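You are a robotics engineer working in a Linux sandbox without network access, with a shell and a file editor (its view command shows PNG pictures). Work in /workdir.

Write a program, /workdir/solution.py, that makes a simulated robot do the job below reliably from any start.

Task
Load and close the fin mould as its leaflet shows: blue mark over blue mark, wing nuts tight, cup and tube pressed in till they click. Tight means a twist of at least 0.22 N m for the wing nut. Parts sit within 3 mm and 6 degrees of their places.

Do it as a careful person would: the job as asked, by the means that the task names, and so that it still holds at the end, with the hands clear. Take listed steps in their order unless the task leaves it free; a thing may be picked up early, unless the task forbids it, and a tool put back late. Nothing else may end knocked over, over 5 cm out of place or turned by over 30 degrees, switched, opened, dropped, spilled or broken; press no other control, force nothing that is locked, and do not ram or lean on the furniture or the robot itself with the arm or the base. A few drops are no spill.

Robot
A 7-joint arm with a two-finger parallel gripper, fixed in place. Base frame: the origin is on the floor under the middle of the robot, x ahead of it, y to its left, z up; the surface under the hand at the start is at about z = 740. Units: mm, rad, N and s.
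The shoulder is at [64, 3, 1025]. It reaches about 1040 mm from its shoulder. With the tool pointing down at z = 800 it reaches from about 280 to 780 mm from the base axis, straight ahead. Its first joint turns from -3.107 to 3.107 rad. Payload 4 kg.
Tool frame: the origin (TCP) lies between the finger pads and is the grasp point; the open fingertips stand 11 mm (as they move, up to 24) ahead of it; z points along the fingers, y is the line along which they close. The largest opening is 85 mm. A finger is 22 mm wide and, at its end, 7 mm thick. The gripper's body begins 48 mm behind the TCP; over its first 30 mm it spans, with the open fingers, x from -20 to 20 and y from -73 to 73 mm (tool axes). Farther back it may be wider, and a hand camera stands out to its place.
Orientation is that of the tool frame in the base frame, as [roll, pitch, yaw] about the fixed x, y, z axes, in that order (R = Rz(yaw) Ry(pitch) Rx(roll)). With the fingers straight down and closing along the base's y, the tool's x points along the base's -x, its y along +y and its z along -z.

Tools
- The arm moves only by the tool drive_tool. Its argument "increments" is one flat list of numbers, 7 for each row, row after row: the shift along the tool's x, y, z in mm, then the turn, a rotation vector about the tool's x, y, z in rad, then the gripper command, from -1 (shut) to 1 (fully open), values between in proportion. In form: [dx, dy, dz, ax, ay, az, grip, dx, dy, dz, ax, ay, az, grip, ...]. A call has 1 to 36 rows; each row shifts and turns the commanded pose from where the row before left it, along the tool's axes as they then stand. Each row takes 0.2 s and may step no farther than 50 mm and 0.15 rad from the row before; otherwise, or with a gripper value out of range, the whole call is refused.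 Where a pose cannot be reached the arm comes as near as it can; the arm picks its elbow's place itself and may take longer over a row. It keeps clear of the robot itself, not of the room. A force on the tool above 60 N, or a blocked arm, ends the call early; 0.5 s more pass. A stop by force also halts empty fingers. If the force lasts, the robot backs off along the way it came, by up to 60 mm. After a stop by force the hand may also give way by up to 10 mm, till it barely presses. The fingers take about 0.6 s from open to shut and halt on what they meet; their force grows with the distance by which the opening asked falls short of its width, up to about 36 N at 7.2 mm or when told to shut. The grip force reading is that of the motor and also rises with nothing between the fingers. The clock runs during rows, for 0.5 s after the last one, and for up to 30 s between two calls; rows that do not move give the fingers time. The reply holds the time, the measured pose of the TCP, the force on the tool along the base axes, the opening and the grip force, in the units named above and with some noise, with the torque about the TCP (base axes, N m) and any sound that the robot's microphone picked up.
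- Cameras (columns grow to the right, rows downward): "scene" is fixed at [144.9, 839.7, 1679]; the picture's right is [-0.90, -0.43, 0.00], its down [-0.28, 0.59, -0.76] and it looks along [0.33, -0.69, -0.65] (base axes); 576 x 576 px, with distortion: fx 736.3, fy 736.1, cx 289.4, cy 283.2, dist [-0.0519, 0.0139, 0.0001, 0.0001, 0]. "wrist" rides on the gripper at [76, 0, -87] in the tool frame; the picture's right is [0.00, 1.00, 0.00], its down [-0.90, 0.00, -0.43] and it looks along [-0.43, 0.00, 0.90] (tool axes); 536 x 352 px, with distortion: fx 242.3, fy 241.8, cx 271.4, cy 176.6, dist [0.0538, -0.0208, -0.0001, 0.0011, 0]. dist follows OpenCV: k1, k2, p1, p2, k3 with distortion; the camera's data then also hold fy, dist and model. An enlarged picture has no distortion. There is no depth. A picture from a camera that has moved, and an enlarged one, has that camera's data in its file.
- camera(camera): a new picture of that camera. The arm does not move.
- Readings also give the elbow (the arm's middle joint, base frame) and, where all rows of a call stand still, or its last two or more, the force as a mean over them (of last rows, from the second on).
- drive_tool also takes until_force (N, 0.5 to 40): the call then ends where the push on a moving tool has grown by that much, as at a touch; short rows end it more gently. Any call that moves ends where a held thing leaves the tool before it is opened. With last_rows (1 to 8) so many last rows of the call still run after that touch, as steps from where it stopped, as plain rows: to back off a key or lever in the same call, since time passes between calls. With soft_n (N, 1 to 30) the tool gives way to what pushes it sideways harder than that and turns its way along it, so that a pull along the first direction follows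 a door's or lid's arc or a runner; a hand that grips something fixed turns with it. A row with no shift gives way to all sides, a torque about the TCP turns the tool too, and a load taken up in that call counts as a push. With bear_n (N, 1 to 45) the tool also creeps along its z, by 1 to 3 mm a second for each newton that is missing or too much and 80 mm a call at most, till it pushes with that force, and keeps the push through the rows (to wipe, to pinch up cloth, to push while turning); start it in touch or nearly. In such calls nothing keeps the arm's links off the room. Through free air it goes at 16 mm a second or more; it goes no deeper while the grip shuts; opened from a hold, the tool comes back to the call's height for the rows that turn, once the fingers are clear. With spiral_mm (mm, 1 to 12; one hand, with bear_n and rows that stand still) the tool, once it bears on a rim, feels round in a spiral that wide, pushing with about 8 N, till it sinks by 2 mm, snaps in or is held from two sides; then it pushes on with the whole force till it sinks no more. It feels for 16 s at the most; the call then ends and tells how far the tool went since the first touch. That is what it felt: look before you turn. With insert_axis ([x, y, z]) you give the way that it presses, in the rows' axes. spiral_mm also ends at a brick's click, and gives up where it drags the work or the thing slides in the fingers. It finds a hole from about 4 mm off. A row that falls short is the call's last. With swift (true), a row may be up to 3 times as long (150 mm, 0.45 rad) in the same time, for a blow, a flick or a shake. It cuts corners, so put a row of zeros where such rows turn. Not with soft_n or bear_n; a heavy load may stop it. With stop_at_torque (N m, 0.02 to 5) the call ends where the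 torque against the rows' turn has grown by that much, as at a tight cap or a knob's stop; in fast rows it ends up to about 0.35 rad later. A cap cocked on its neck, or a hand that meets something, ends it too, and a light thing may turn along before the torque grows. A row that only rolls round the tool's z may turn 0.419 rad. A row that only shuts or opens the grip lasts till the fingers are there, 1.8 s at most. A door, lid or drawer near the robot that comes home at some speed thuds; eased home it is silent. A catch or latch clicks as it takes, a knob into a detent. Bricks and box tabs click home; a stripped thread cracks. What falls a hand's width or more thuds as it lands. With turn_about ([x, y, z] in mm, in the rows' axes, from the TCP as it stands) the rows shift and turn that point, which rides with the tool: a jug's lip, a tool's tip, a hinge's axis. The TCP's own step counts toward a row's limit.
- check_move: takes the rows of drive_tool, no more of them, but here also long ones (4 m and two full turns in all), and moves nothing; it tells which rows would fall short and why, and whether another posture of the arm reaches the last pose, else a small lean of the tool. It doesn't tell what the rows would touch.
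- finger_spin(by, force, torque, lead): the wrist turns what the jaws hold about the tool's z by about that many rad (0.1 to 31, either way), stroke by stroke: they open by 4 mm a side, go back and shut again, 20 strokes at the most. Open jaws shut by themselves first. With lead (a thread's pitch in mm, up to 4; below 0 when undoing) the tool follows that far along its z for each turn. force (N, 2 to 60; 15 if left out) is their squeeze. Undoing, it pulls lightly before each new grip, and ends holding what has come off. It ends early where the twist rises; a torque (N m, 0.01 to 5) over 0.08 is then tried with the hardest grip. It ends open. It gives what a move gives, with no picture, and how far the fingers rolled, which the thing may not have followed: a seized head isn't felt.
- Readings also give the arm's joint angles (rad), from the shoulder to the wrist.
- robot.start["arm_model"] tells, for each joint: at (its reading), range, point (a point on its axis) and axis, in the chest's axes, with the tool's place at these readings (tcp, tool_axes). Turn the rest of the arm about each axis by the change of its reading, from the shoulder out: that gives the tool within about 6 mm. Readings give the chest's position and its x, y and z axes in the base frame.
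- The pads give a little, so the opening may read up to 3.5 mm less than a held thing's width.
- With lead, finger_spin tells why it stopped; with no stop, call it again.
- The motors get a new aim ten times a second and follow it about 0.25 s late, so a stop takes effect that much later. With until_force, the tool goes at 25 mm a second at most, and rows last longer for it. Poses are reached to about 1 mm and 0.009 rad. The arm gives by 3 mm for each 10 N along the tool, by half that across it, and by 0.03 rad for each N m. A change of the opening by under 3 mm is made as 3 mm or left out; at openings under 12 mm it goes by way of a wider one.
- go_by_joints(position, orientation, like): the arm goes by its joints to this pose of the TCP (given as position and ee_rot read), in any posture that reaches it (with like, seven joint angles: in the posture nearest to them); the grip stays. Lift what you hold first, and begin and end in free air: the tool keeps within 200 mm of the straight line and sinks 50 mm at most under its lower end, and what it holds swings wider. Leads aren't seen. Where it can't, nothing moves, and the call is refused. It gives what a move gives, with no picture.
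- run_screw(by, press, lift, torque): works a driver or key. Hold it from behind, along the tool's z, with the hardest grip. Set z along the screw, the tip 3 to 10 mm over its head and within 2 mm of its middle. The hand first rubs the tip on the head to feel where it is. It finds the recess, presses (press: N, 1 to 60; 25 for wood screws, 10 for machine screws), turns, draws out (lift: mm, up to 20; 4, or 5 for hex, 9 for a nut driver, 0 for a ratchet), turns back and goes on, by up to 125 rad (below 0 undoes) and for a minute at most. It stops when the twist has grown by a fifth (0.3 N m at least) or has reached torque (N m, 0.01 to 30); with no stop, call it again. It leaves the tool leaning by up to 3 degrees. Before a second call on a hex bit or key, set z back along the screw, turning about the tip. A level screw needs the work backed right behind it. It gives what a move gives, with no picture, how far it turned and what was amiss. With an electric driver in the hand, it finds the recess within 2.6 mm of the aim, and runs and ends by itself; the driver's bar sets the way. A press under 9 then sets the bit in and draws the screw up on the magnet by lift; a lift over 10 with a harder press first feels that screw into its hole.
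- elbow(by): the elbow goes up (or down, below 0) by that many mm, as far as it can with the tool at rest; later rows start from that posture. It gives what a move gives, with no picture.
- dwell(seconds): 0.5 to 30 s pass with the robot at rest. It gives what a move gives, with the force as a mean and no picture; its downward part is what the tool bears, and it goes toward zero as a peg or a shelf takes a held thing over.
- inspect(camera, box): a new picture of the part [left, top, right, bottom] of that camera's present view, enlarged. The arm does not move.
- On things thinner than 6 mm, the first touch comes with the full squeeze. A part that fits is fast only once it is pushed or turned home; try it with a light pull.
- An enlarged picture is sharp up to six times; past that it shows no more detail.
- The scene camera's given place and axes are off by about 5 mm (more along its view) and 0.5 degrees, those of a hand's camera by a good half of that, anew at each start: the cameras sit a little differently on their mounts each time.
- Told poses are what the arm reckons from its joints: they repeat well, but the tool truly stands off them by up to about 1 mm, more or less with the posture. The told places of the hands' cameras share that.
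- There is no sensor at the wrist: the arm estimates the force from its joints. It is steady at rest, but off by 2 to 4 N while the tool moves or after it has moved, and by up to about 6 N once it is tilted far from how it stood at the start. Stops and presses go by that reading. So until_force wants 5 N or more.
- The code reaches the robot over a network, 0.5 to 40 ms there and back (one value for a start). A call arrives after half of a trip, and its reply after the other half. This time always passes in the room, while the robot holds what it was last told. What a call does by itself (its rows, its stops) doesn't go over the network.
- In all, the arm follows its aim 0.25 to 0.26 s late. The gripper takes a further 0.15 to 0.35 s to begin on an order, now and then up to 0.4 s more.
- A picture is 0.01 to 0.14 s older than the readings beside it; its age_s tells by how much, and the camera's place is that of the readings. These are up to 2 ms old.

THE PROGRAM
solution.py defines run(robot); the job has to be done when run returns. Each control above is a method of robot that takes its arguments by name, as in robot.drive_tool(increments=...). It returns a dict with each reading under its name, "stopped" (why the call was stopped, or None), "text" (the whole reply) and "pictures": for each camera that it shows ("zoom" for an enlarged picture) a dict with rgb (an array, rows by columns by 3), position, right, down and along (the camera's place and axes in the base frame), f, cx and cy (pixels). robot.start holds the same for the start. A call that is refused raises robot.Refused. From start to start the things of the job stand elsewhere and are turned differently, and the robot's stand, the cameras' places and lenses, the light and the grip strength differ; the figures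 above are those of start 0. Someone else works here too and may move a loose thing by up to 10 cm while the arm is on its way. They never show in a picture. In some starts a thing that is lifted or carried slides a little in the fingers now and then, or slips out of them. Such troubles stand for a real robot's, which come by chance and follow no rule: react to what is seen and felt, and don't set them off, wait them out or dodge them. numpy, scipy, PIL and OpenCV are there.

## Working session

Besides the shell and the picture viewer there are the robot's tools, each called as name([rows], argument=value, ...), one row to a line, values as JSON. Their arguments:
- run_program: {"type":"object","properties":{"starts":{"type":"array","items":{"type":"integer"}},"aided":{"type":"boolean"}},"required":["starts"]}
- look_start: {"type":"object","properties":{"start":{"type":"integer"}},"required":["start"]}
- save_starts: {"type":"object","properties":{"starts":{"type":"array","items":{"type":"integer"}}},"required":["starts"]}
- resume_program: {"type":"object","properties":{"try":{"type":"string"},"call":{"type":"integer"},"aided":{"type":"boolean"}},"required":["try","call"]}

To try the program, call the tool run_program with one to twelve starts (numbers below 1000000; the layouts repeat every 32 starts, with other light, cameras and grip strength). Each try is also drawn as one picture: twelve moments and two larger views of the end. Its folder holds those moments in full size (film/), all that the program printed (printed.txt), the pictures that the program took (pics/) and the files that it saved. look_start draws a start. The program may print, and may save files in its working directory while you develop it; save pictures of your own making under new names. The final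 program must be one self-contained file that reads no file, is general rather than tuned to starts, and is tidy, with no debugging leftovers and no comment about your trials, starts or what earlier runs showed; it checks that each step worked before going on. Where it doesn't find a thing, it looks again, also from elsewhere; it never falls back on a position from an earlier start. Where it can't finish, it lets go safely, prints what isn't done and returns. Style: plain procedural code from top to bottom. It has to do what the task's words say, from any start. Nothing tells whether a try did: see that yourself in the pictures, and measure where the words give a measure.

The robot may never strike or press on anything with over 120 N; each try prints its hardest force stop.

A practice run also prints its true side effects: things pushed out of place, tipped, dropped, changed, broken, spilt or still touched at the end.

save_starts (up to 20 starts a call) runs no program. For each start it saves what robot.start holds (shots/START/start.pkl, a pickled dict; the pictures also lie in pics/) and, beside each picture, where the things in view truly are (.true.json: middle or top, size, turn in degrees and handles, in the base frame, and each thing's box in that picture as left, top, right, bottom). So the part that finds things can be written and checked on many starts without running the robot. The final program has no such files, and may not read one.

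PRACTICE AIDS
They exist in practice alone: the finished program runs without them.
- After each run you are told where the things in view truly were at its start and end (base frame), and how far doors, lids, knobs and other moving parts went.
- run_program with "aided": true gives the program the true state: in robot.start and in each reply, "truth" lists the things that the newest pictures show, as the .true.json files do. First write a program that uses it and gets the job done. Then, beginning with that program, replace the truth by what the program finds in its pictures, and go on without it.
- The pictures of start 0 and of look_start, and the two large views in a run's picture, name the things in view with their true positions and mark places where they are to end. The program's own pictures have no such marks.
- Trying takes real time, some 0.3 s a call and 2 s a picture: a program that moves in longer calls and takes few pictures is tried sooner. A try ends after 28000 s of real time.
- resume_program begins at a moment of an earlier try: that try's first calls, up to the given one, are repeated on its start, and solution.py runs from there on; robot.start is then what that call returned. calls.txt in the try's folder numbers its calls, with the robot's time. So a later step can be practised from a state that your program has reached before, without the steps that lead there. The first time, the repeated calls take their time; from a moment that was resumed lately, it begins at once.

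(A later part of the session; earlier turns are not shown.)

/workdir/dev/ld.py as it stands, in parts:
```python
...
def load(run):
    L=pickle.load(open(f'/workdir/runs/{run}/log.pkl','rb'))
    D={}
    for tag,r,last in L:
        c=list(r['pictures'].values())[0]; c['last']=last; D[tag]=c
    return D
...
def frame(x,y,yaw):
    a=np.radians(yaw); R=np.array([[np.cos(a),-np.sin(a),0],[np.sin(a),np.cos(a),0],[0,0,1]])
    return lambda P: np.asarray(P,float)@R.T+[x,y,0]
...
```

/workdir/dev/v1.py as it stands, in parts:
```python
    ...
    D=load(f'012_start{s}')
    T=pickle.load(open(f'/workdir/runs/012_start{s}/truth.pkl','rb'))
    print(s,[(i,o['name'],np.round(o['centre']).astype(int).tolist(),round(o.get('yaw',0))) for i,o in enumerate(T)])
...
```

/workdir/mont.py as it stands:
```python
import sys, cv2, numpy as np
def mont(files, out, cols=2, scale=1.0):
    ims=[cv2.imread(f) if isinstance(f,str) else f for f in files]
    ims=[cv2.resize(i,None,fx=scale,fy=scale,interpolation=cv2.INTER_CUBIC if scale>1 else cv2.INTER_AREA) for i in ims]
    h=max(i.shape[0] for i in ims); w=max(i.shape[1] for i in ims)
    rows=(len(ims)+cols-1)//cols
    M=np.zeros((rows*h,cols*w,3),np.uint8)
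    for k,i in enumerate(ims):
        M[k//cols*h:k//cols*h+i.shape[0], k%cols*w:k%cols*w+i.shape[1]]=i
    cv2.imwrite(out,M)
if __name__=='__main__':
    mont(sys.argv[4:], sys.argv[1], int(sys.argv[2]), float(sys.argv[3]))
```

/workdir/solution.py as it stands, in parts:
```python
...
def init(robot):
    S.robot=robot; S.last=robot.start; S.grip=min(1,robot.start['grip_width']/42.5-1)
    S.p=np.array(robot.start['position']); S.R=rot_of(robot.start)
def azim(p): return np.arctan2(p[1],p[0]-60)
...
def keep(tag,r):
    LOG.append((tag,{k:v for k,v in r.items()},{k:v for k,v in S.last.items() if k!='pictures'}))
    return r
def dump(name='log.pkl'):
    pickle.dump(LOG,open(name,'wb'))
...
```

View /workdir/v/m1.png

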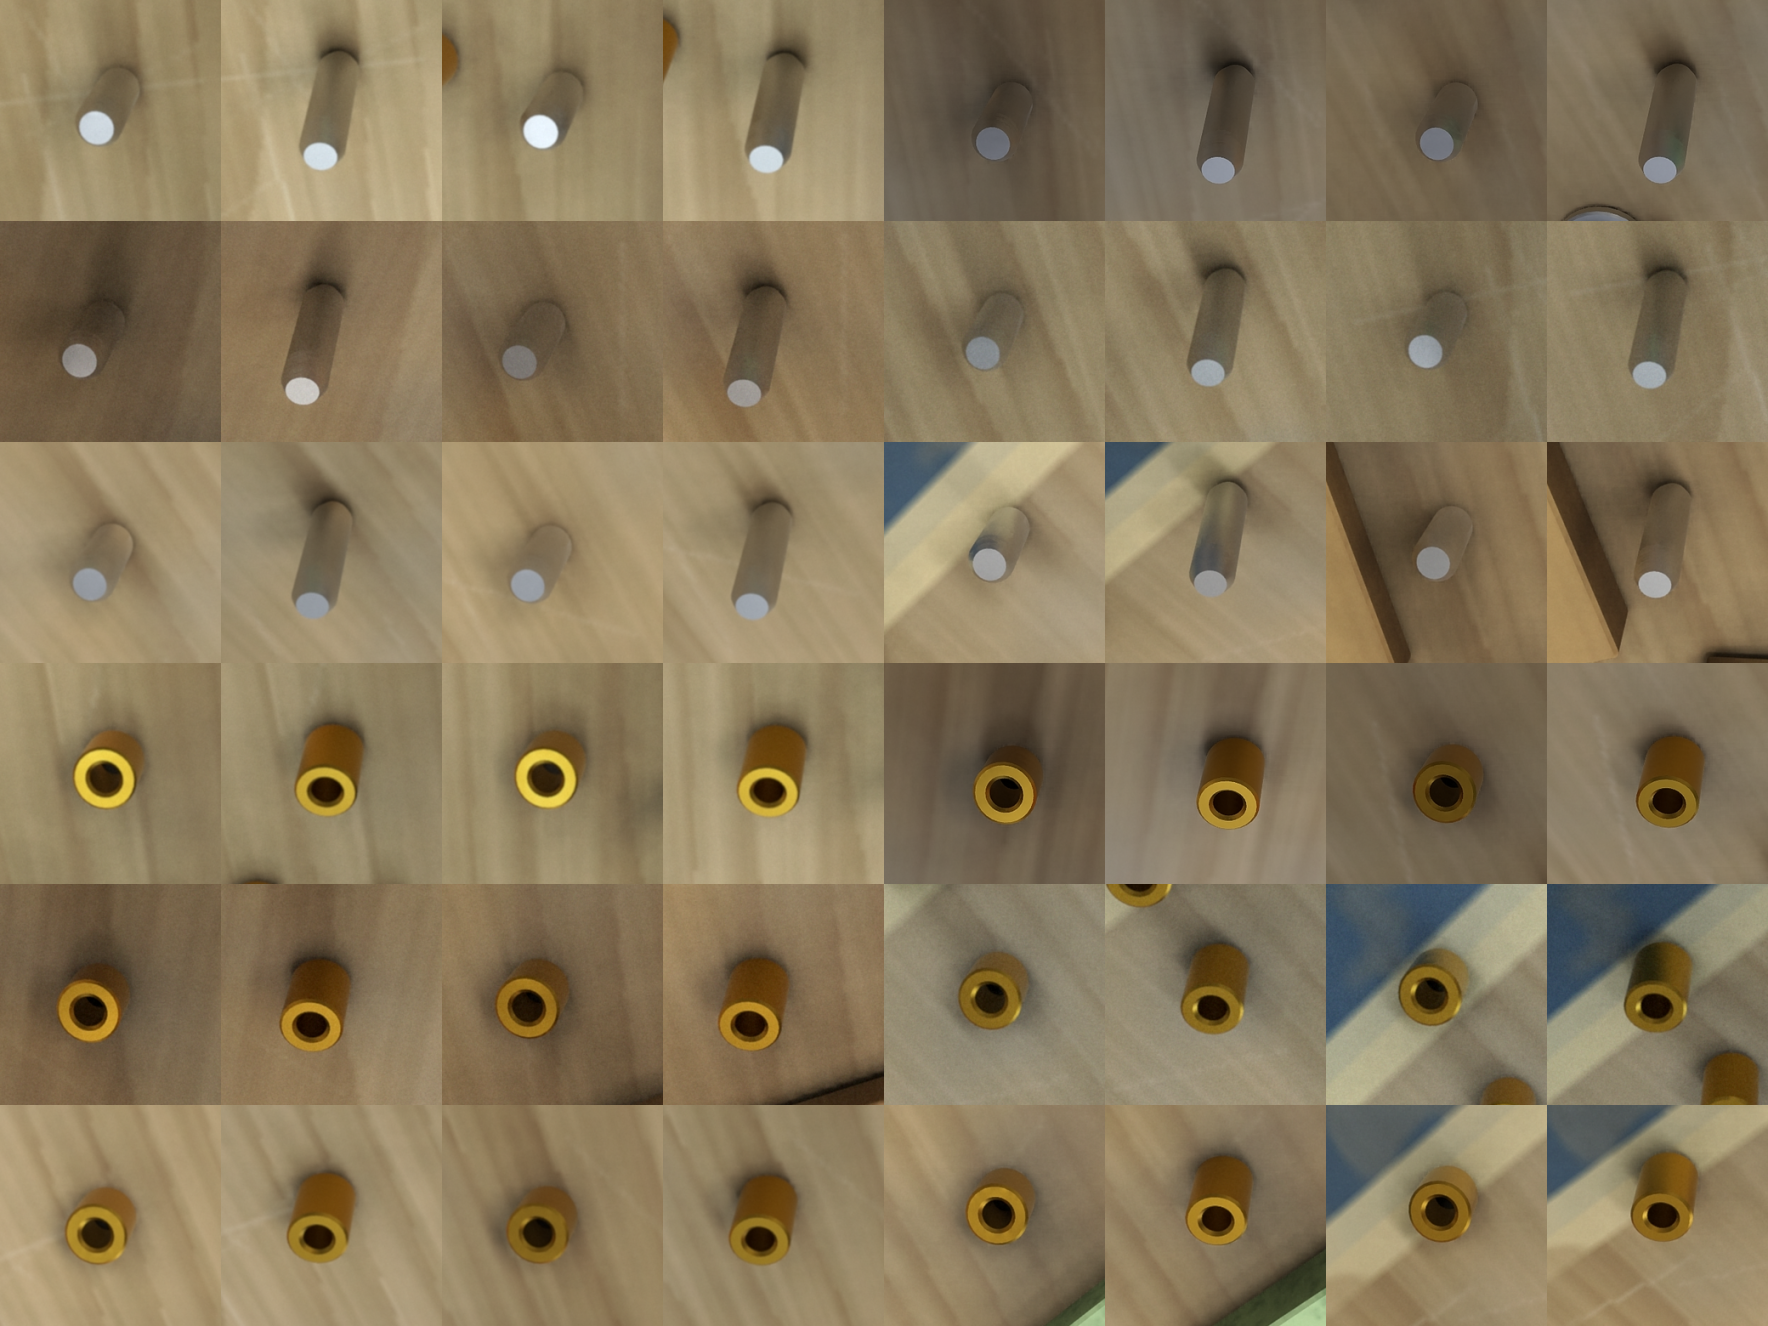

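View /workdir/v/m2.png

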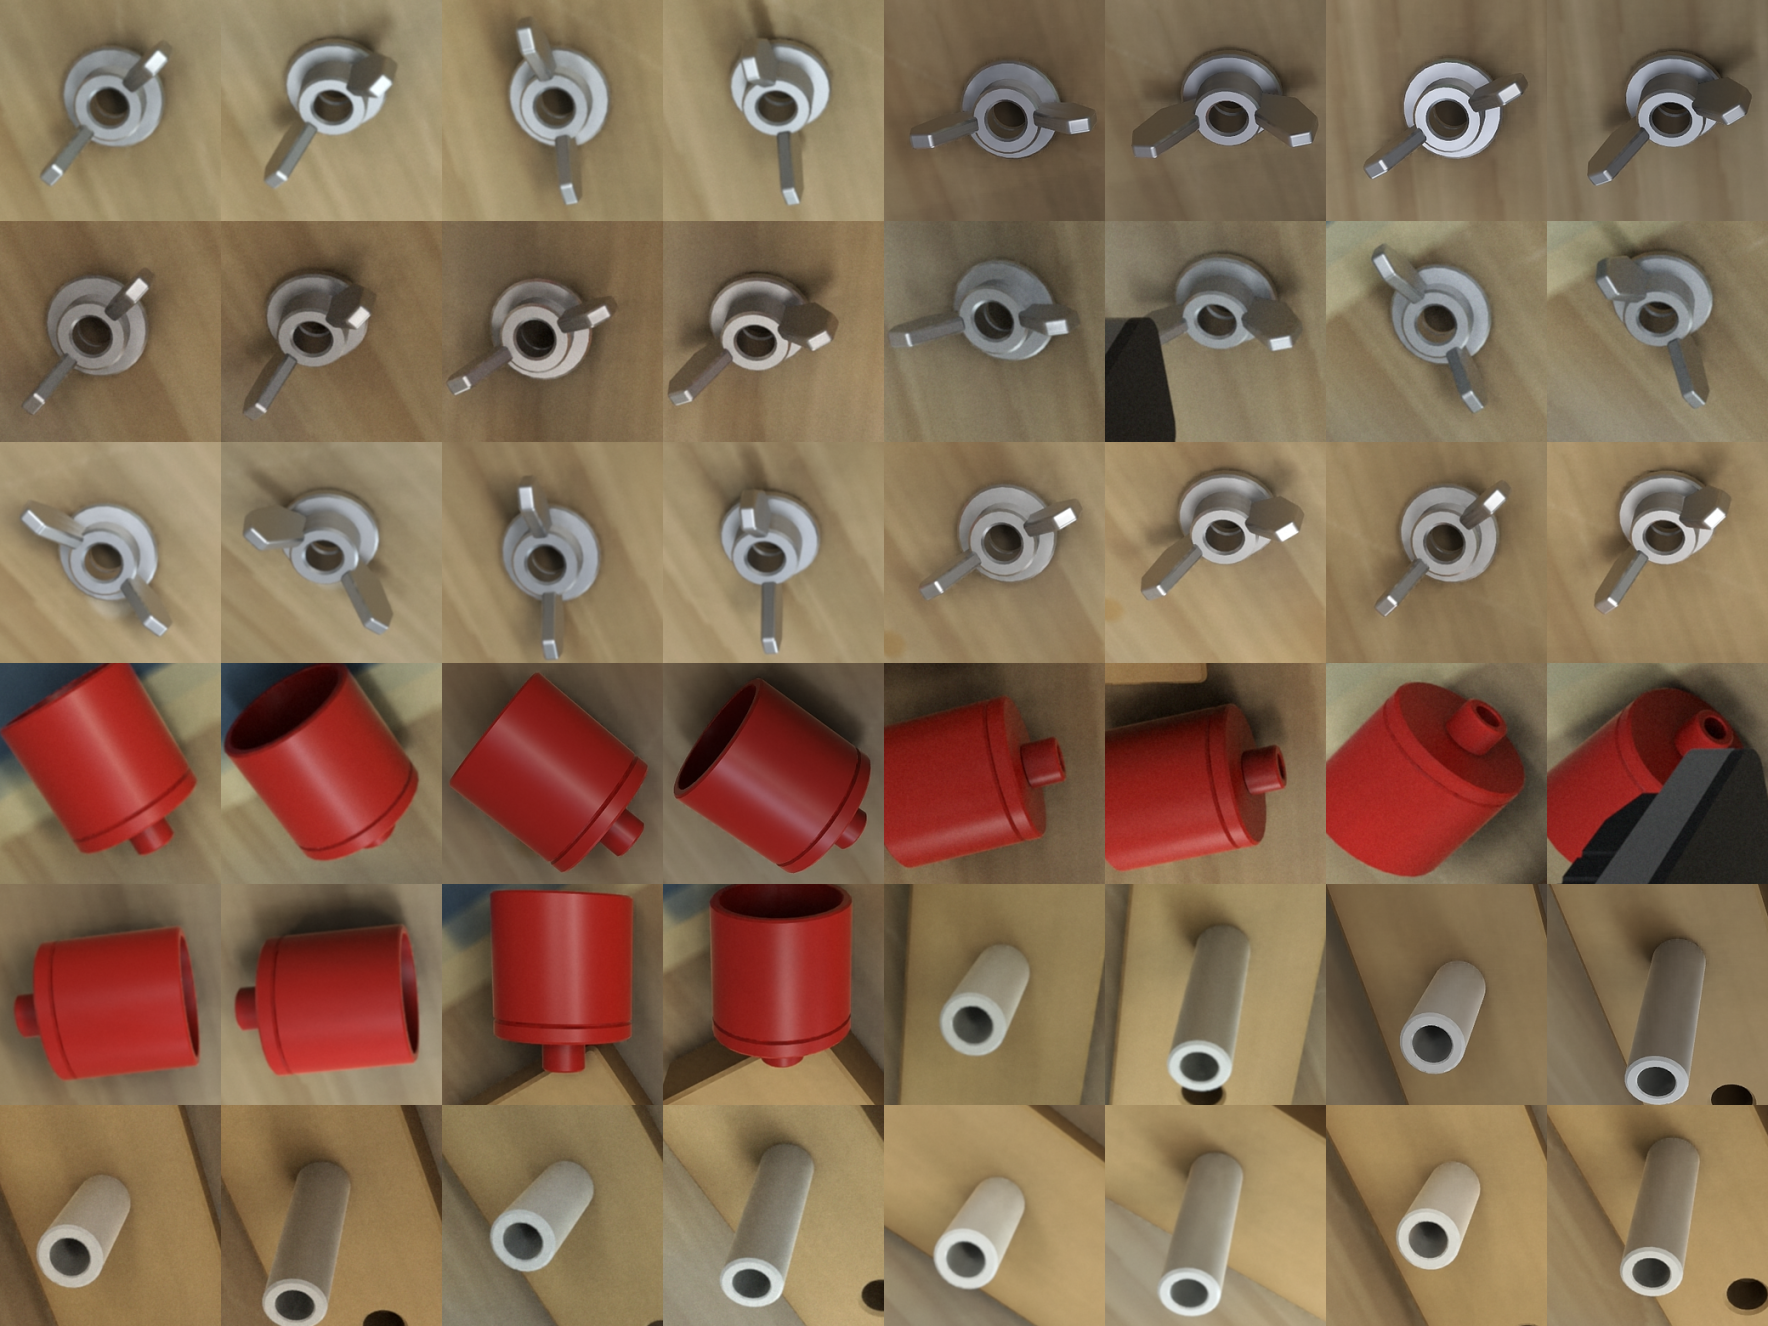

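```bash
cd /workdir && cat > src/a_head.py <<'E'
"""Load and close the fin mould: dowels, bushes, core, top, wing nuts, cup, tube.

Lengths are in mm, angles in rad. A pose is a 4 x 4 matrix in the base frame.
A part's own frame has its origin under its foot and z upward as it sits in the mould.
"""
from itertools import product
from types import SimpleNamespace as Bag

import cv2
import numpy as np
from scipy.spatial import ConvexHull
from scipy.spatial.transform import Rotation

BENCH = 740.0
UP = np.array([0.0, 0.0, 1.0])

arm = Bag()      # the robot, its last reading, the grip command and what it holds
lens = Bag()     # the correction of the hand camera's mount and focal length
world = Bag()    # the mould, the parts that sit in it and the loose things


class Trouble(Exception):
    """A step did not work; it may be tried again."""


# ---------------------------------------------------------------- geometry

def pose(place=(0, 0, 0), turn=(0, 0, 0)):
    T = np.eye(4)
    T[:3, :3] = cv2.Rodrigues(np.array(turn, float))[0]
    T[:3, 3] = place
    return T


def spin(angle):
    return pose(turn=(0, 0, angle))


def lean(angle):
    return pose(turn=(0, angle, 0))


def about(point, T):
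    """The motion T, made about the given point."""
    return pose(point) @ T @ pose(-np.asarray(point, float))


def apply(T, points):
    """Points moved by one pose, or by each of a stack of poses."""
    points = np.asarray(points, float)
    moved = points @ np.swapaxes(T[..., :3, :3], -1, -2)
    return moved + (T[..., None, :3, 3] if points.ndim > 1 else T[..., :3, 3])


def inv(T):
    return np.linalg.inv(T)


def turn_of(T):
    return Rotation.from_matrix(T[:3, :3]).as_rotvec()


def bearing(v):
    return np.arctan2(v[..., 1], v[..., 0])


def wrap(angle):
    return (angle + np.pi) % (2 * np.pi) - np.pi


def norm(v):
    return np.linalg.norm(v, axis=-1)


def unit(v):
    return v / np.maximum(norm(v), 1e-9)[..., None]


def round_about(count):
    return np.arange(count) * 2 * np.pi / count


def circle(radius, z, x=0.0, y=0.0):
    a = round_about(32)
    return np.stack([x + radius * np.cos(a), y + radius * np.sin(a), np.full(32, float(z))], 1)


def lathe(*profile, x=0.0, y=0.0):
    return np.vstack([circle(radius, z, x, y) for radius, z in profile])


def block(xs, ys, zs):
    return np.array(list(product(xs, ys, zs)), float)


def level(outline, z):
    return np.array([(x, y, z) for x, y in outline], float)


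def rectangle(xs, ys, z):
    return level([(xs[i], ys[j]) for i, j in ((0, 0), (1, 0), (1, 1), (0, 1))], z)


def along(corners, spacing):
    """Evenly spaced points on a closed polygon, and its direction at each."""
    sides = np.roll(corners, -1, 0) - corners
    ends = np.cumsum(norm(sides))
    count = max(20, int(ends[-1] / spacing))
    s = (np.arange(count) + 0.5) * ends[-1] / count
    i = np.searchsorted(ends, s)
    way = unit(sides[i])
    return corners[i] + sides[i] - way * (ends[i] - s)[:, None], way
E
cat > src/b_shapes.py <<'E'


# ---------------------------------------------------------------- shapes

def shape(solids, marks=(), spacing=2.0):
    """A thing as convex solids and closed lines on their faces."""
    corners = np.vstack(solids)
    planes = [np.unique(ConvexHull(solid).equations.round(4), axis=0) for solid in solids]
    middle = (corners.min(0) + corners.max(0)) / 2
    return Bag(solids=solids, marks=[along(mark, spacing) for mark in marks], planes=planes,
               spacing=spacing, corners=corners, middle=middle, radius=norm(corners - middle).max())


DOWEL_HOLES = [(-90, 36), (90, 36)]
STUDS = [(-94, -8), (94, -8)]
PINS = [(-47, 12), (-47, -14)]
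CUP_HOLE = (-50, -8)
VENT = (52, 13)
FACE, FLOOR, LID = 34.0, 25.5, 52.0    # over the bench: the base's face, its cavity, the top's face
BLUE_MARK = (-60, -30), (-52, -41)
FIN = [(-18, 29), (108.3, 26.5), (113.7, 17.5), (104, 2), (79, -13.5), (37, -26), (-18, -29)]
WING = [(7, 2.5), (15, 7), (21.3, 15), (19.5, 21.5), (15, 21.5), (7, 11)]

SHAPES = {
    'base': shape(
        [block((-122, 122), (-73, 73), (0, 12)), block((-110, 110), (-55, 55), (12, FACE))]
        + [lathe((4, FACE), (4, 59), (3.03, 60), x=x, y=y) for x, y in STUDS]
        + [lathe((3, FACE), (3, 37), (1.56, 39.4), x=x, y=y) for x, y in PINS],
        [rectangle(*BLUE_MARK, FACE), rectangle((-110, 110), (-55, 55), FACE)]
        + [circle(5.2, FACE - 0.8, x, y) for x, y in DOWEL_HOLES]
        + [circle(3.03, 60, x, y) for x, y in STUDS], spacing=5),
    'top': shape(
        [block((-110, 110), (-55, 55), (0, 18)), block((-24, 24), (-9, 9), (18, 48))],
        [rectangle(*BLUE_MARK, 18), circle(5, 17, *CUP_HOLE), circle(4, 17, *VENT)]
        + [circle(5.2, 16.5, x, y) for x, y in DOWEL_HOLES + STUDS], spacing=5),
    'core': shape(
        [np.vstack([level(FIN, 0), level(FIN, 17)])],
        [circle(7.4, 15.7, 0, y) for y in (-13, 13)], spacing=4),
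    'dowel': shape(
        [lathe((3.5, 0), (5, 3), (5, 33), (3.5, 36))], [circle(3.5, 0), circle(3.5, 36)], spacing=2.5),
    'bush': shape(
        [lathe((6.9, 0.4), (6.9, 16.6))], [circle(r, z) for r in (4.2, 6.5) for z in (0, 17)]),
    'nut': shape(
        [lathe((11.5, 0), (11.5, 2.5)), lathe((7.5, 2.5), (7.5, 11))]
        + [np.array([(side * x, y, z) for x, z in WING for y in (-1.5, 1.5)]) for side in (-1, 1)],
        [circle(4.6, 11), circle(7.2, 11), circle(4.6, 0)]),
    'cup': shape(
        [lathe((15.4, 8), (15.4, 40)), lathe((4.2, 0), (4.8, 1), (4.8, 8))], [circle(14, 40)]),
    'tube': shape(
        [lathe((6.3, 8), (6.3, 49.5), (5.8, 50)), lathe((3.2, 0), (3.8, 1), (3.8, 8))],
        [circle(3.85, 50), circle(5.8, 50)], spacing=2.5),
    'block': shape(
        [block((-98, 98), (-24, 24), (0, 18))], [rectangle((-98, 98), (-24, 24), 18)], spacing=5),
}


def tip(width):
    """How far the fingertips stand ahead of the TCP at this opening."""
    return np.sqrt(57.15 ** 2 - (width / 2 - 5.5) ** 2) - 32.5


def hand_boxes(width):
    """The hand in the tool frame as boxes: fingers first, then its body, camera and wrist."""
    y, z = width / 2, tip(width)
    finger = [((-11, 11), (y, y + 7), (z - 38, z)),
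              ((-8, 8), (y + 7, y + 14.5), (z - 38, z - 2)),
              ((-14, 14), (y + 7, y + 23), (z - 38, z - 22)),
              ((-19, 19), (min(y, 12), y + 32), (z - 65, z - 38))]
    other = [(xs, (-ys[1], -ys[0]), zs) for xs, ys, zs in finger]
    wide = max(y + 32, 64)
    return finger + other + [
        ((-20, 20), (-wide, wide), (-85, -48)), ((-38, 38), (-45, 45), (-140, -72)),
        ((-46, 46), (-46, 46), (-360, -140)), ((63, 101), (-14, 14), (-118, -81)),
        ((40, 90), (-48, 48), (-170, -135)), ((-66, -38), (-20, 20), (-150, -95))]
E
cat > src/c_fit.py <<'E'


# ---------------------------------------------------------------- pictures and fitting

OPPONENT = np.array([[0.33, 0.33, 0.33], [0.9, -0.9, 0], [0.45, 0.45, -0.9]], np.float32)


def make_view(picture, tool, width, held=()):
    """A picture with its camera, and with the fingers and held thing that hide parts of it."""
    told = np.eye(4)
    told[:3] = np.stack([picture[key] for key in ('right', 'down', 'along', 'position')], 1)
    rgb = picture['rgb'].astype(np.float32)
    colour = cv2.GaussianBlur(rgb @ OPPONENT.T, (0, 0), 1.0)
    light = cv2.blur(colour[..., 0], (61, 61)) + 20
    fingers = shape([block(*box) + block(*[(-1, 1)] * 3) for box in hand_boxes(width)[:9]])
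    return Bag(rgb=rgb, colour=colour / light[..., None], told=told, f=picture['f'],
               centre=np.array([picture['cx'], picture['cy']]), size=np.array(rgb.shape[1::-1]),
               tool=tool, screens=[(fingers, tool), *held], fields={})


def camera_of(view):
    return view.told @ lens.mount


def project(view, points):
    seen = apply(inv(camera_of(view)), points)
    return view.centre + view.f * lens.scale * seen[..., :2] / np.maximum(seen[..., 2:], 1)


def cast(view, pixels, z):
    """Where the rays through these pixels meet the level z."""
    C = camera_of(view)
    flat = (np.asarray(pixels, float) - view.centre) / (view.f * lens.scale)
    rays = flat @ C[:3, :2].T + C[:3, 2]
    return C[:3, 3] + rays * (z - C[2, 3]) / rays[..., 2:]


def within(view, pixels, border=3):
    return ((pixels > border) & (pixels < view.size - 1 - border)).all(-1)


def pixels_per_mm(view, point):
    return view.f / max(apply(inv(view.told), point)[2], 50)


def sample(image, pixels):
    return cv2.remap(image, pixels.astype(np.float32), None, cv2.INTER_LINEAR, borderMode=cv2.BORDER_REPLICATE)


def hidden(eye, points, screens):
    """Which points lie behind or inside any solid of the screens."""
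    gone = np.zeros(len(points), bool)
    for form, T in screens:
        back = inv(T)
        start, ends = apply(back, eye), apply(back, points)
        for planes in form.planes:
            a = planes[:, :3] @ start + planes[:, 3] + 0.15
            b = ends @ planes[:, :3].T + planes[:, 3] + 0.15
            crossing = a / np.where(a == b, 1e-9, a - b)
            enter = np.where(a > b, crossing, 0).max(1)
            leave = np.where(a < b, crossing, 2).min(1)
            gone |= (enter < leave) & (norm(ends - start) * (1 - enter) > 2.5)
    return gone


def edges(form, T, view, screens=()):
    """Points on the edges that a shape at T shows in the view, and the edges' normals there."""
    eye = camera_of(view)[:3, 3]
    lines = list(form.marks)
    for solid in form.solids:
        hull = cv2.convexHull(project(view, apply(T, solid)).astype(np.float32), returnPoints=False)
        lines.append(along(solid[hull.ravel()], form.spacing))
    points = apply(T, np.vstack([line[0] for line in lines]))
    ways = np.vstack([line[1] for line in lines]) @ T[:3, :3].T
    pixels = project(view, points)
    normals = unit(project(view, points + 0.1 * ways) - pixels)[:, ::-1] * (1, -1)
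    shown = within(view, pixels)
    shown[shown] = ~hidden(eye, points[shown], [(form, T), *view.screens, *screens])
    return points[shown], normals[shown]


def edge_field(view, blur):
    """Strength (0 to 1) and doubled direction of the colour edges, seen at this scale in pixels."""
    blur = max(1.0, round(2 * blur) / 2)
    if blur not in view.fields:
        smooth = cv2.GaussianBlur(view.colour, (0, 0), blur) if blur > 1 else view.colour
        down, right = np.gradient(smooth * blur, axis=(0, 1))
        xx, yy, xy = (right ** 2).sum(2), (down ** 2).sum(2), (right * down).sum(2)
        view.fields[blur] = np.dstack([xx - yy, 2 * xy]) / (xx + yy + 0.025 ** 2)[..., None]
    return view.fields[blur]


def agreement(form, T, views, shifts, blur, screens=()):
    """How well the pictures show the shape's edges (about 0 to 1), for each shift of T."""
    total, count = np.zeros(len(shifts)), 0
    for view in views:
        points, normals = edges(form, T, view, screens)
        if len(points):
            field = edge_field(view, blur * pixels_per_mm(view, points[0]))
            doubled = np.stack([normals[:, 0] ** 2 - normals[:, 1] ** 2, 2 * normals.prod(1)], 1)
            total += np.einsum('spc,pc->s', sample(field, project(view, points + shifts[:, None])), doubled)
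            count += len(points)
    return total / (count + 10)


def quality(form, T, views, screens=()):
    return agreement(form, T, views, np.zeros((1, 3)), 0.35, screens)[0]


def slide_search(form, guesses, views, reach, step, screens=()):
    """Each guess, slid level to where it agrees best with the pictures; the best come first."""
    line = np.arange(-reach, reach + step / 2, step)
    shifts = block(line, line, [0])
    found = []
    for T in guesses:
        scores = agreement(form, T, views, shifts, 0.6 * step, screens)
        found.append((scores.max(), pose(shifts[scores.argmax()]) @ T))
    return [T for _, T in sorted(found, key=lambda item: -item[0])]


def snap(view, points, normals, window):
    """Offset in pixels from each point to the nearest strong edge along its normal, and a weight."""
    reach = max(window * pixels_per_mm(view, points[0]), 2.0)
    steps = np.linspace(-reach, reach, 2 * int(min(reach, 12) * 2) + 1)
    lines = project(view, points)[:, None] + steps[None, :, None] * normals[:, None]
    half = normals[:, None] * max(0.75, reach / 12)
    slope = norm(sample(view.colour, lines + half) - sample(view.colour, lines - half))
    peaks = (slope[:, 1:-1] >= slope[:, :-2]) & (slope[:, 1:-1] > slope[:, 2:])
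    best = (peaks * np.sqrt(slope[:, 1:-1]) * np.exp(-(steps[1:-1] / reach) ** 2)).argmax(1)
    rows = np.arange(len(points))
    a, b, c = (slope[rows, best + k] for k in range(3))
    offset = steps[best + 1] + (steps[1] - steps[0]) * (a - c) / np.minimum(2 * (a - 2 * b + c), -1e-6)
    return offset, peaks[rows, best] * b ** 2 / (b ** 2 + 0.06 ** 2)


def refine(parts, T, views, leeway, windows=(2, 1.2, 0.7, 0.5), screens=(), axes=None, calibrate=False):
    """Fit the pose T of a group of (shape, pose in the group) to the pictures.

    leeway tells how far it may be off along and about the axes (the base frame's if none are given).
    With calibrate, the camera's mount and focal length are fitted too.
    """
    pivot = pose(apply(T @ parts[0][1], parts[0][0].middle))
    if axes is not None:
        pivot[:3, :3] = axes[:3, :3]
    leeway = np.array([*leeway, *([4, 4, 4, 0.01, 0.01, 0.01, 0.01] if calibrate else [])]) + 1e-6
    mount, scale = lens.mount, lens.scale

    def motion(x):
        if calibrate:
            lens.mount, lens.scale = mount @ pose(x[6:9], x[9:12]), scale * (1 + x[12])
        return pivot @ pose(x[:3], x[3:6]) @ inv(pivot)

    x = np.zeros(len(leeway))
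    for window in windows:
        M = motion(x)
        placed = [(form, M @ T @ seat) for form, seat in parts]
        pairs = []
        for view, (form, at) in product(views, placed):
            points, normals = edges(form, at, view, [*screens, *(p for p in placed if p[1] is not at)])
            if len(points):
                offset, weight = snap(view, points, normals, window)
                goal = project(view, points) + offset[:, None] * normals
                pairs.append((view, apply(inv(M), points), normals / pixels_per_mm(view, points[0]), goal, weight))
        if not pairs:
            break

        def misses(x):
            M = motion(x)
            return np.concatenate([((project(view, apply(M, points)) - goal) * normals).sum(1)
                                   for view, points, normals, goal, _ in pairs])

        weight = np.concatenate([pair[4] for pair in pairs])
        miss = misses(x)
        slopes = np.stack([misses(x + nudge) - miss for nudge in np.diag(leeway * 1e-3)], 1) * 1e3
        step = np.zeros(len(x))
        for _ in range(5):
            trust = weight / (1 + ((miss + slopes @ step) / (0.4 * window)) ** 2) / 0.6 ** 2
            step = -np.linalg.solve(slopes.T * trust @ slopes + np.eye(len(x)), slopes.T @ (trust * miss) + x / leeway)
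        x = x + step * leeway
    return motion(x) @ T
E
cat > build.sh <<'E'
#!/bin/bash
# ./build.sh            -> solution.py from src/*.py
# ./build.sh dev/x.py   -> the same with dev files appended
cd /workdir && cat src/*.py "$@" > solution.py && python3 -m py_compile solution.py && wc -l solution.py
E
chmod +x build.sh
cat > dev/off.py <<'E'
import glob, pickle, sys, time
sys.path.insert(0,'/workdir')
from mont import mont
for f in sorted(glob.glob('/workdir/src/*.py')): exec(compile(open(f).read(),f,'exec'))
np.set_printoptions(suppress=True, linewidth=200, precision=3)
lens.mount=np.eye(4); lens.scale=1.0
def tool_of(r):
    T=np.eye(4); T[:3,:3]=Rotation.from_euler('xyz',r['ee_rot']).as_matrix(); T[:3,3]=r['position']; return T
def load(run):
    L=pickle.load(open(f'/workdir/runs/{run}/log.pkl','rb')); D={}
    for tag,r,last in L:
        c=list(r['pictures'].values())[0]
        D[tag]=make_view(c,tool_of(last),last['grip_width']); D[tag].last=last
    return D
def truth(s): return pickle.load(open(f'/workdir/runs/012_start{s}/truth.pkl','rb'))
def draw(view,parts,screens=(),k=2,im=None,col=(0,255,0)):
    if im is None: im=cv2.resize(np.ascontiguousarray(view.rgb[:,:,::-1]).astype(np.uint8),None,fx=k,fy=k,interpolation=cv2.INTER_CUBIC)
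    for form,T in parts:
        P,N=edges(form,T,view,[*screens,*(p for p in parts if p[1] is not T)])
        if len(P)==0: continue
        for u in (project(view,P)+.5)*k-.5: cv2.circle(im,(int(round(u[0]*16)),int(round(u[1]*16))),16,col,-1,cv2.LINE_AA,4)
    return im
I4=np.eye(4)
STARTS=(1,3,4,6,9,14)
E
cat > dev/t1.py <<'E'
from off import *
cal={}
ims=[]
for s in STARTS:
    D=load(f'012_start{s}'); Tr=truth(s); o=Tr[0]
    lens.mount=np.eye(4); lens.scale=1.0
    T0=pose([*o['centre'][:2],BENCH])@spin(np.radians(o['yaw']))
    big=[D[f'mould{k}'] for k in range(4)]; small=[D[f'mould{k}_{j}'] for k in range(4) for j in range(2)]
    t=time.time()
    T=refine([(SHAPES['base'],I4)],T0,big,(5,5,0,0,0,.05),windows=(8,6,4,3,2,1.2),calibrate=True)
    print(s,T[:3,3]-T0[:3,3],np.degrees(bearing(T[:3,0]))-o['yaw'],lens.mount[:3,3],np.degrees(turn_of(lens.mount)),lens.scale,quality(SHAPES['base'],T,big),time.time()-t)
    T=refine([(SHAPES['base'],I4)],T,small,(5,5,0,0,0,.05),windows=(1.2,.8,.6),calibrate=True)
    print(s,T[:3,3]-T0[:3,3],np.degrees(bearing(T[:3,0]))-o['yaw'],lens.mount[:3,3],np.degrees(turn_of(lens.mount)),lens.scale,quality(SHAPES['base'],T,small),time.time()-t)
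    cal[s]=(lens.mount,lens.scale,T)
    for v in big+small:
        T1=refine([(SHAPES['base'],I4)],T,[v],(2,2,0,0,0,.02),windows=(1.2,.8,.6)); print((T1[:2,3]-T[:2,3]).round(2),end=' ')
    print()
    if s==1: ims=[draw(v,[(SHAPES['base'],T)],k=1.6) for v in (big[0],big[1],small[0],small[1],small[4],small[5])]
mont(ims,'/workdir/v/m1.png',2)
pickle.dump(cal,open('cal.pkl','wb'))
E
cd dev && python3 t1.py
```

```text
1 [0.064 1.416 0.   ] -0.2215828176557011 [-0.22   1.793  1.452] [-0.057  0.027  0.172] 0.9957045603313393 0.7955616379008923 0.16025042533874512
1 [0.105 1.298 0.   ] -0.2556767774049433 [-0.303  1.938  2.045] [-0.004 -0.015  0.236] 0.9938228128209956 0.7946113096602141 0.3487966060638428
[-0.06 -0.  ] [-0.38  0.26] [0.19 0.32] [ 0.06 -0.12] [0.16 0.11] [0.02 0.02] [-0.18 -0.02] [-0.08  0.24] [0.05 0.03] [ 0.   -0.41] [ 0.11 -0.07] [-0.04 -0.05] 
3 [-0.438 -0.291  0.   ] 0.007596141648036792 [-2.252 -0.345  1.618] [ 0.241 -0.151 -0.121] 0.9884933705489408 0.8275031959756187 0.17514824867248535
3 [-0.406 -0.336  0.   ] 0.09087295908022952 [-2.366 -0.872  0.456] [ 0.136 -0.154 -0.204] 0.9945925582007975 0.8327012129597632 0.3410227298736572
[-0.15 -0.04] [-0.19  0.18] [0.24 0.19] [-0.02 -0.19] [0.09 0.02] [ 0.18 -0.17] [ 0.01 -0.03] [0.46 0.06] [0.25 0.07] [-0.04  0.06] [-0.07  0.14] [-0.09 -0.1 ] 
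4 [-0.737  0.586  0.   ] -0.169459987827409 [3.353 0.554 3.136] [ 0.364  0.079 -0.057] 0.9942924336668212 0.8118920641689712 0.17507529258728027
4 [-0.726  0.509  0.   ] -0.11202537538122215 [3.59  0.688 2.636] [ 0.414  0.007 -0.125] 0.9974165451700683 0.8093339209395479 0.34576940536499023
[-0.06 -0.06] [-0.07  0.26] [0.06 0.21] [-0.01 -0.06] [-0.05 -0.14] [ 0.07 -0.11] [0.18 0.06] [0.03 0.09] [ 0.15 -0.  ] [-0.2   0.14] [-0.16  0.  ] [-0.56  0.09] 
6 [ 0.334 -0.695 -0.   ] 0.7447113473782814 [ 1.041  2.266 -1.243] [ 0.008 -0.113 -0.089] 0.9975842708197292 0.7984695175882701 0.17860054969787598
6 [ 0.382 -0.832 -0.   ] 0.5308435106353198 [ 1.019  2.223 -1.35 ] [ 0.035 -0.168  0.111] 0.998803804771677 0.8090582571151889 0.35128235816955566
[-0.17  0.07] [-0.01  0.32] [-0.03  0.28] [-0.09 -0.23] [-0.01 -0.01] [ 0.18 -0.03] [0.09 0.17] [0.17 0.13] [-0.02 -0.03] [-0.19 -0.02] [-0.01 -0.12] [ 0.1 -0.1] 
9 [-2.038 -0.208  0.   ] -0.2757922250764864 [ 3.259 -0.784 -2.493] [ 0.006 -0.102 -0.352] 0.9920906499503374 0.804982198993743 0.17242932319641113
9 [-2.044 -0.229  0.   ] -0.1612557105143253 [ 3.21  -1.013 -1.99 ] [-0.019 -0.125 -0.413] 0.9910958002367027 0.8066630821974478 0.3396790027618408
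[-0.07  0.01] [-0.23  0.07] [0.07 0.22] [ 0.24 -0.21] [-0.29  0.11] [ 0.19 -0.2 ] [-0.03  0.09] [-0.37 -0.34] [0.12 0.07] [-0.14 -0.3 ] [-0.2  -0.09] [-0.03  0.04] 
14 [-0.19   0.486 -0.   ] -1.0123564993666179 [-0.567  3.167 -4.522] [-0.06  -0.099  0.576] 0.9975305149939179 0.8131727511311727 0.18378663063049316
14 [-0.227  0.46  -0.   ] -1.265262929878844 [-0.734  3.397 -4.182] [-0.003 -0.136  0.817] 0.9972101105859764 0.8157419833322076 0.3641490936279297
[-0.52 -0.01] [-0.08  0.09] [-0.09 -0.03] [0.46 0.27] [-0.37  0.13] [-0.59  0.12] [ 0.03 -0.03] [ 0.36 -0.07] [-0.13 -0.04] [-0.19 -0.41] [0.17 0.39] [-0.05  0.01] 
```

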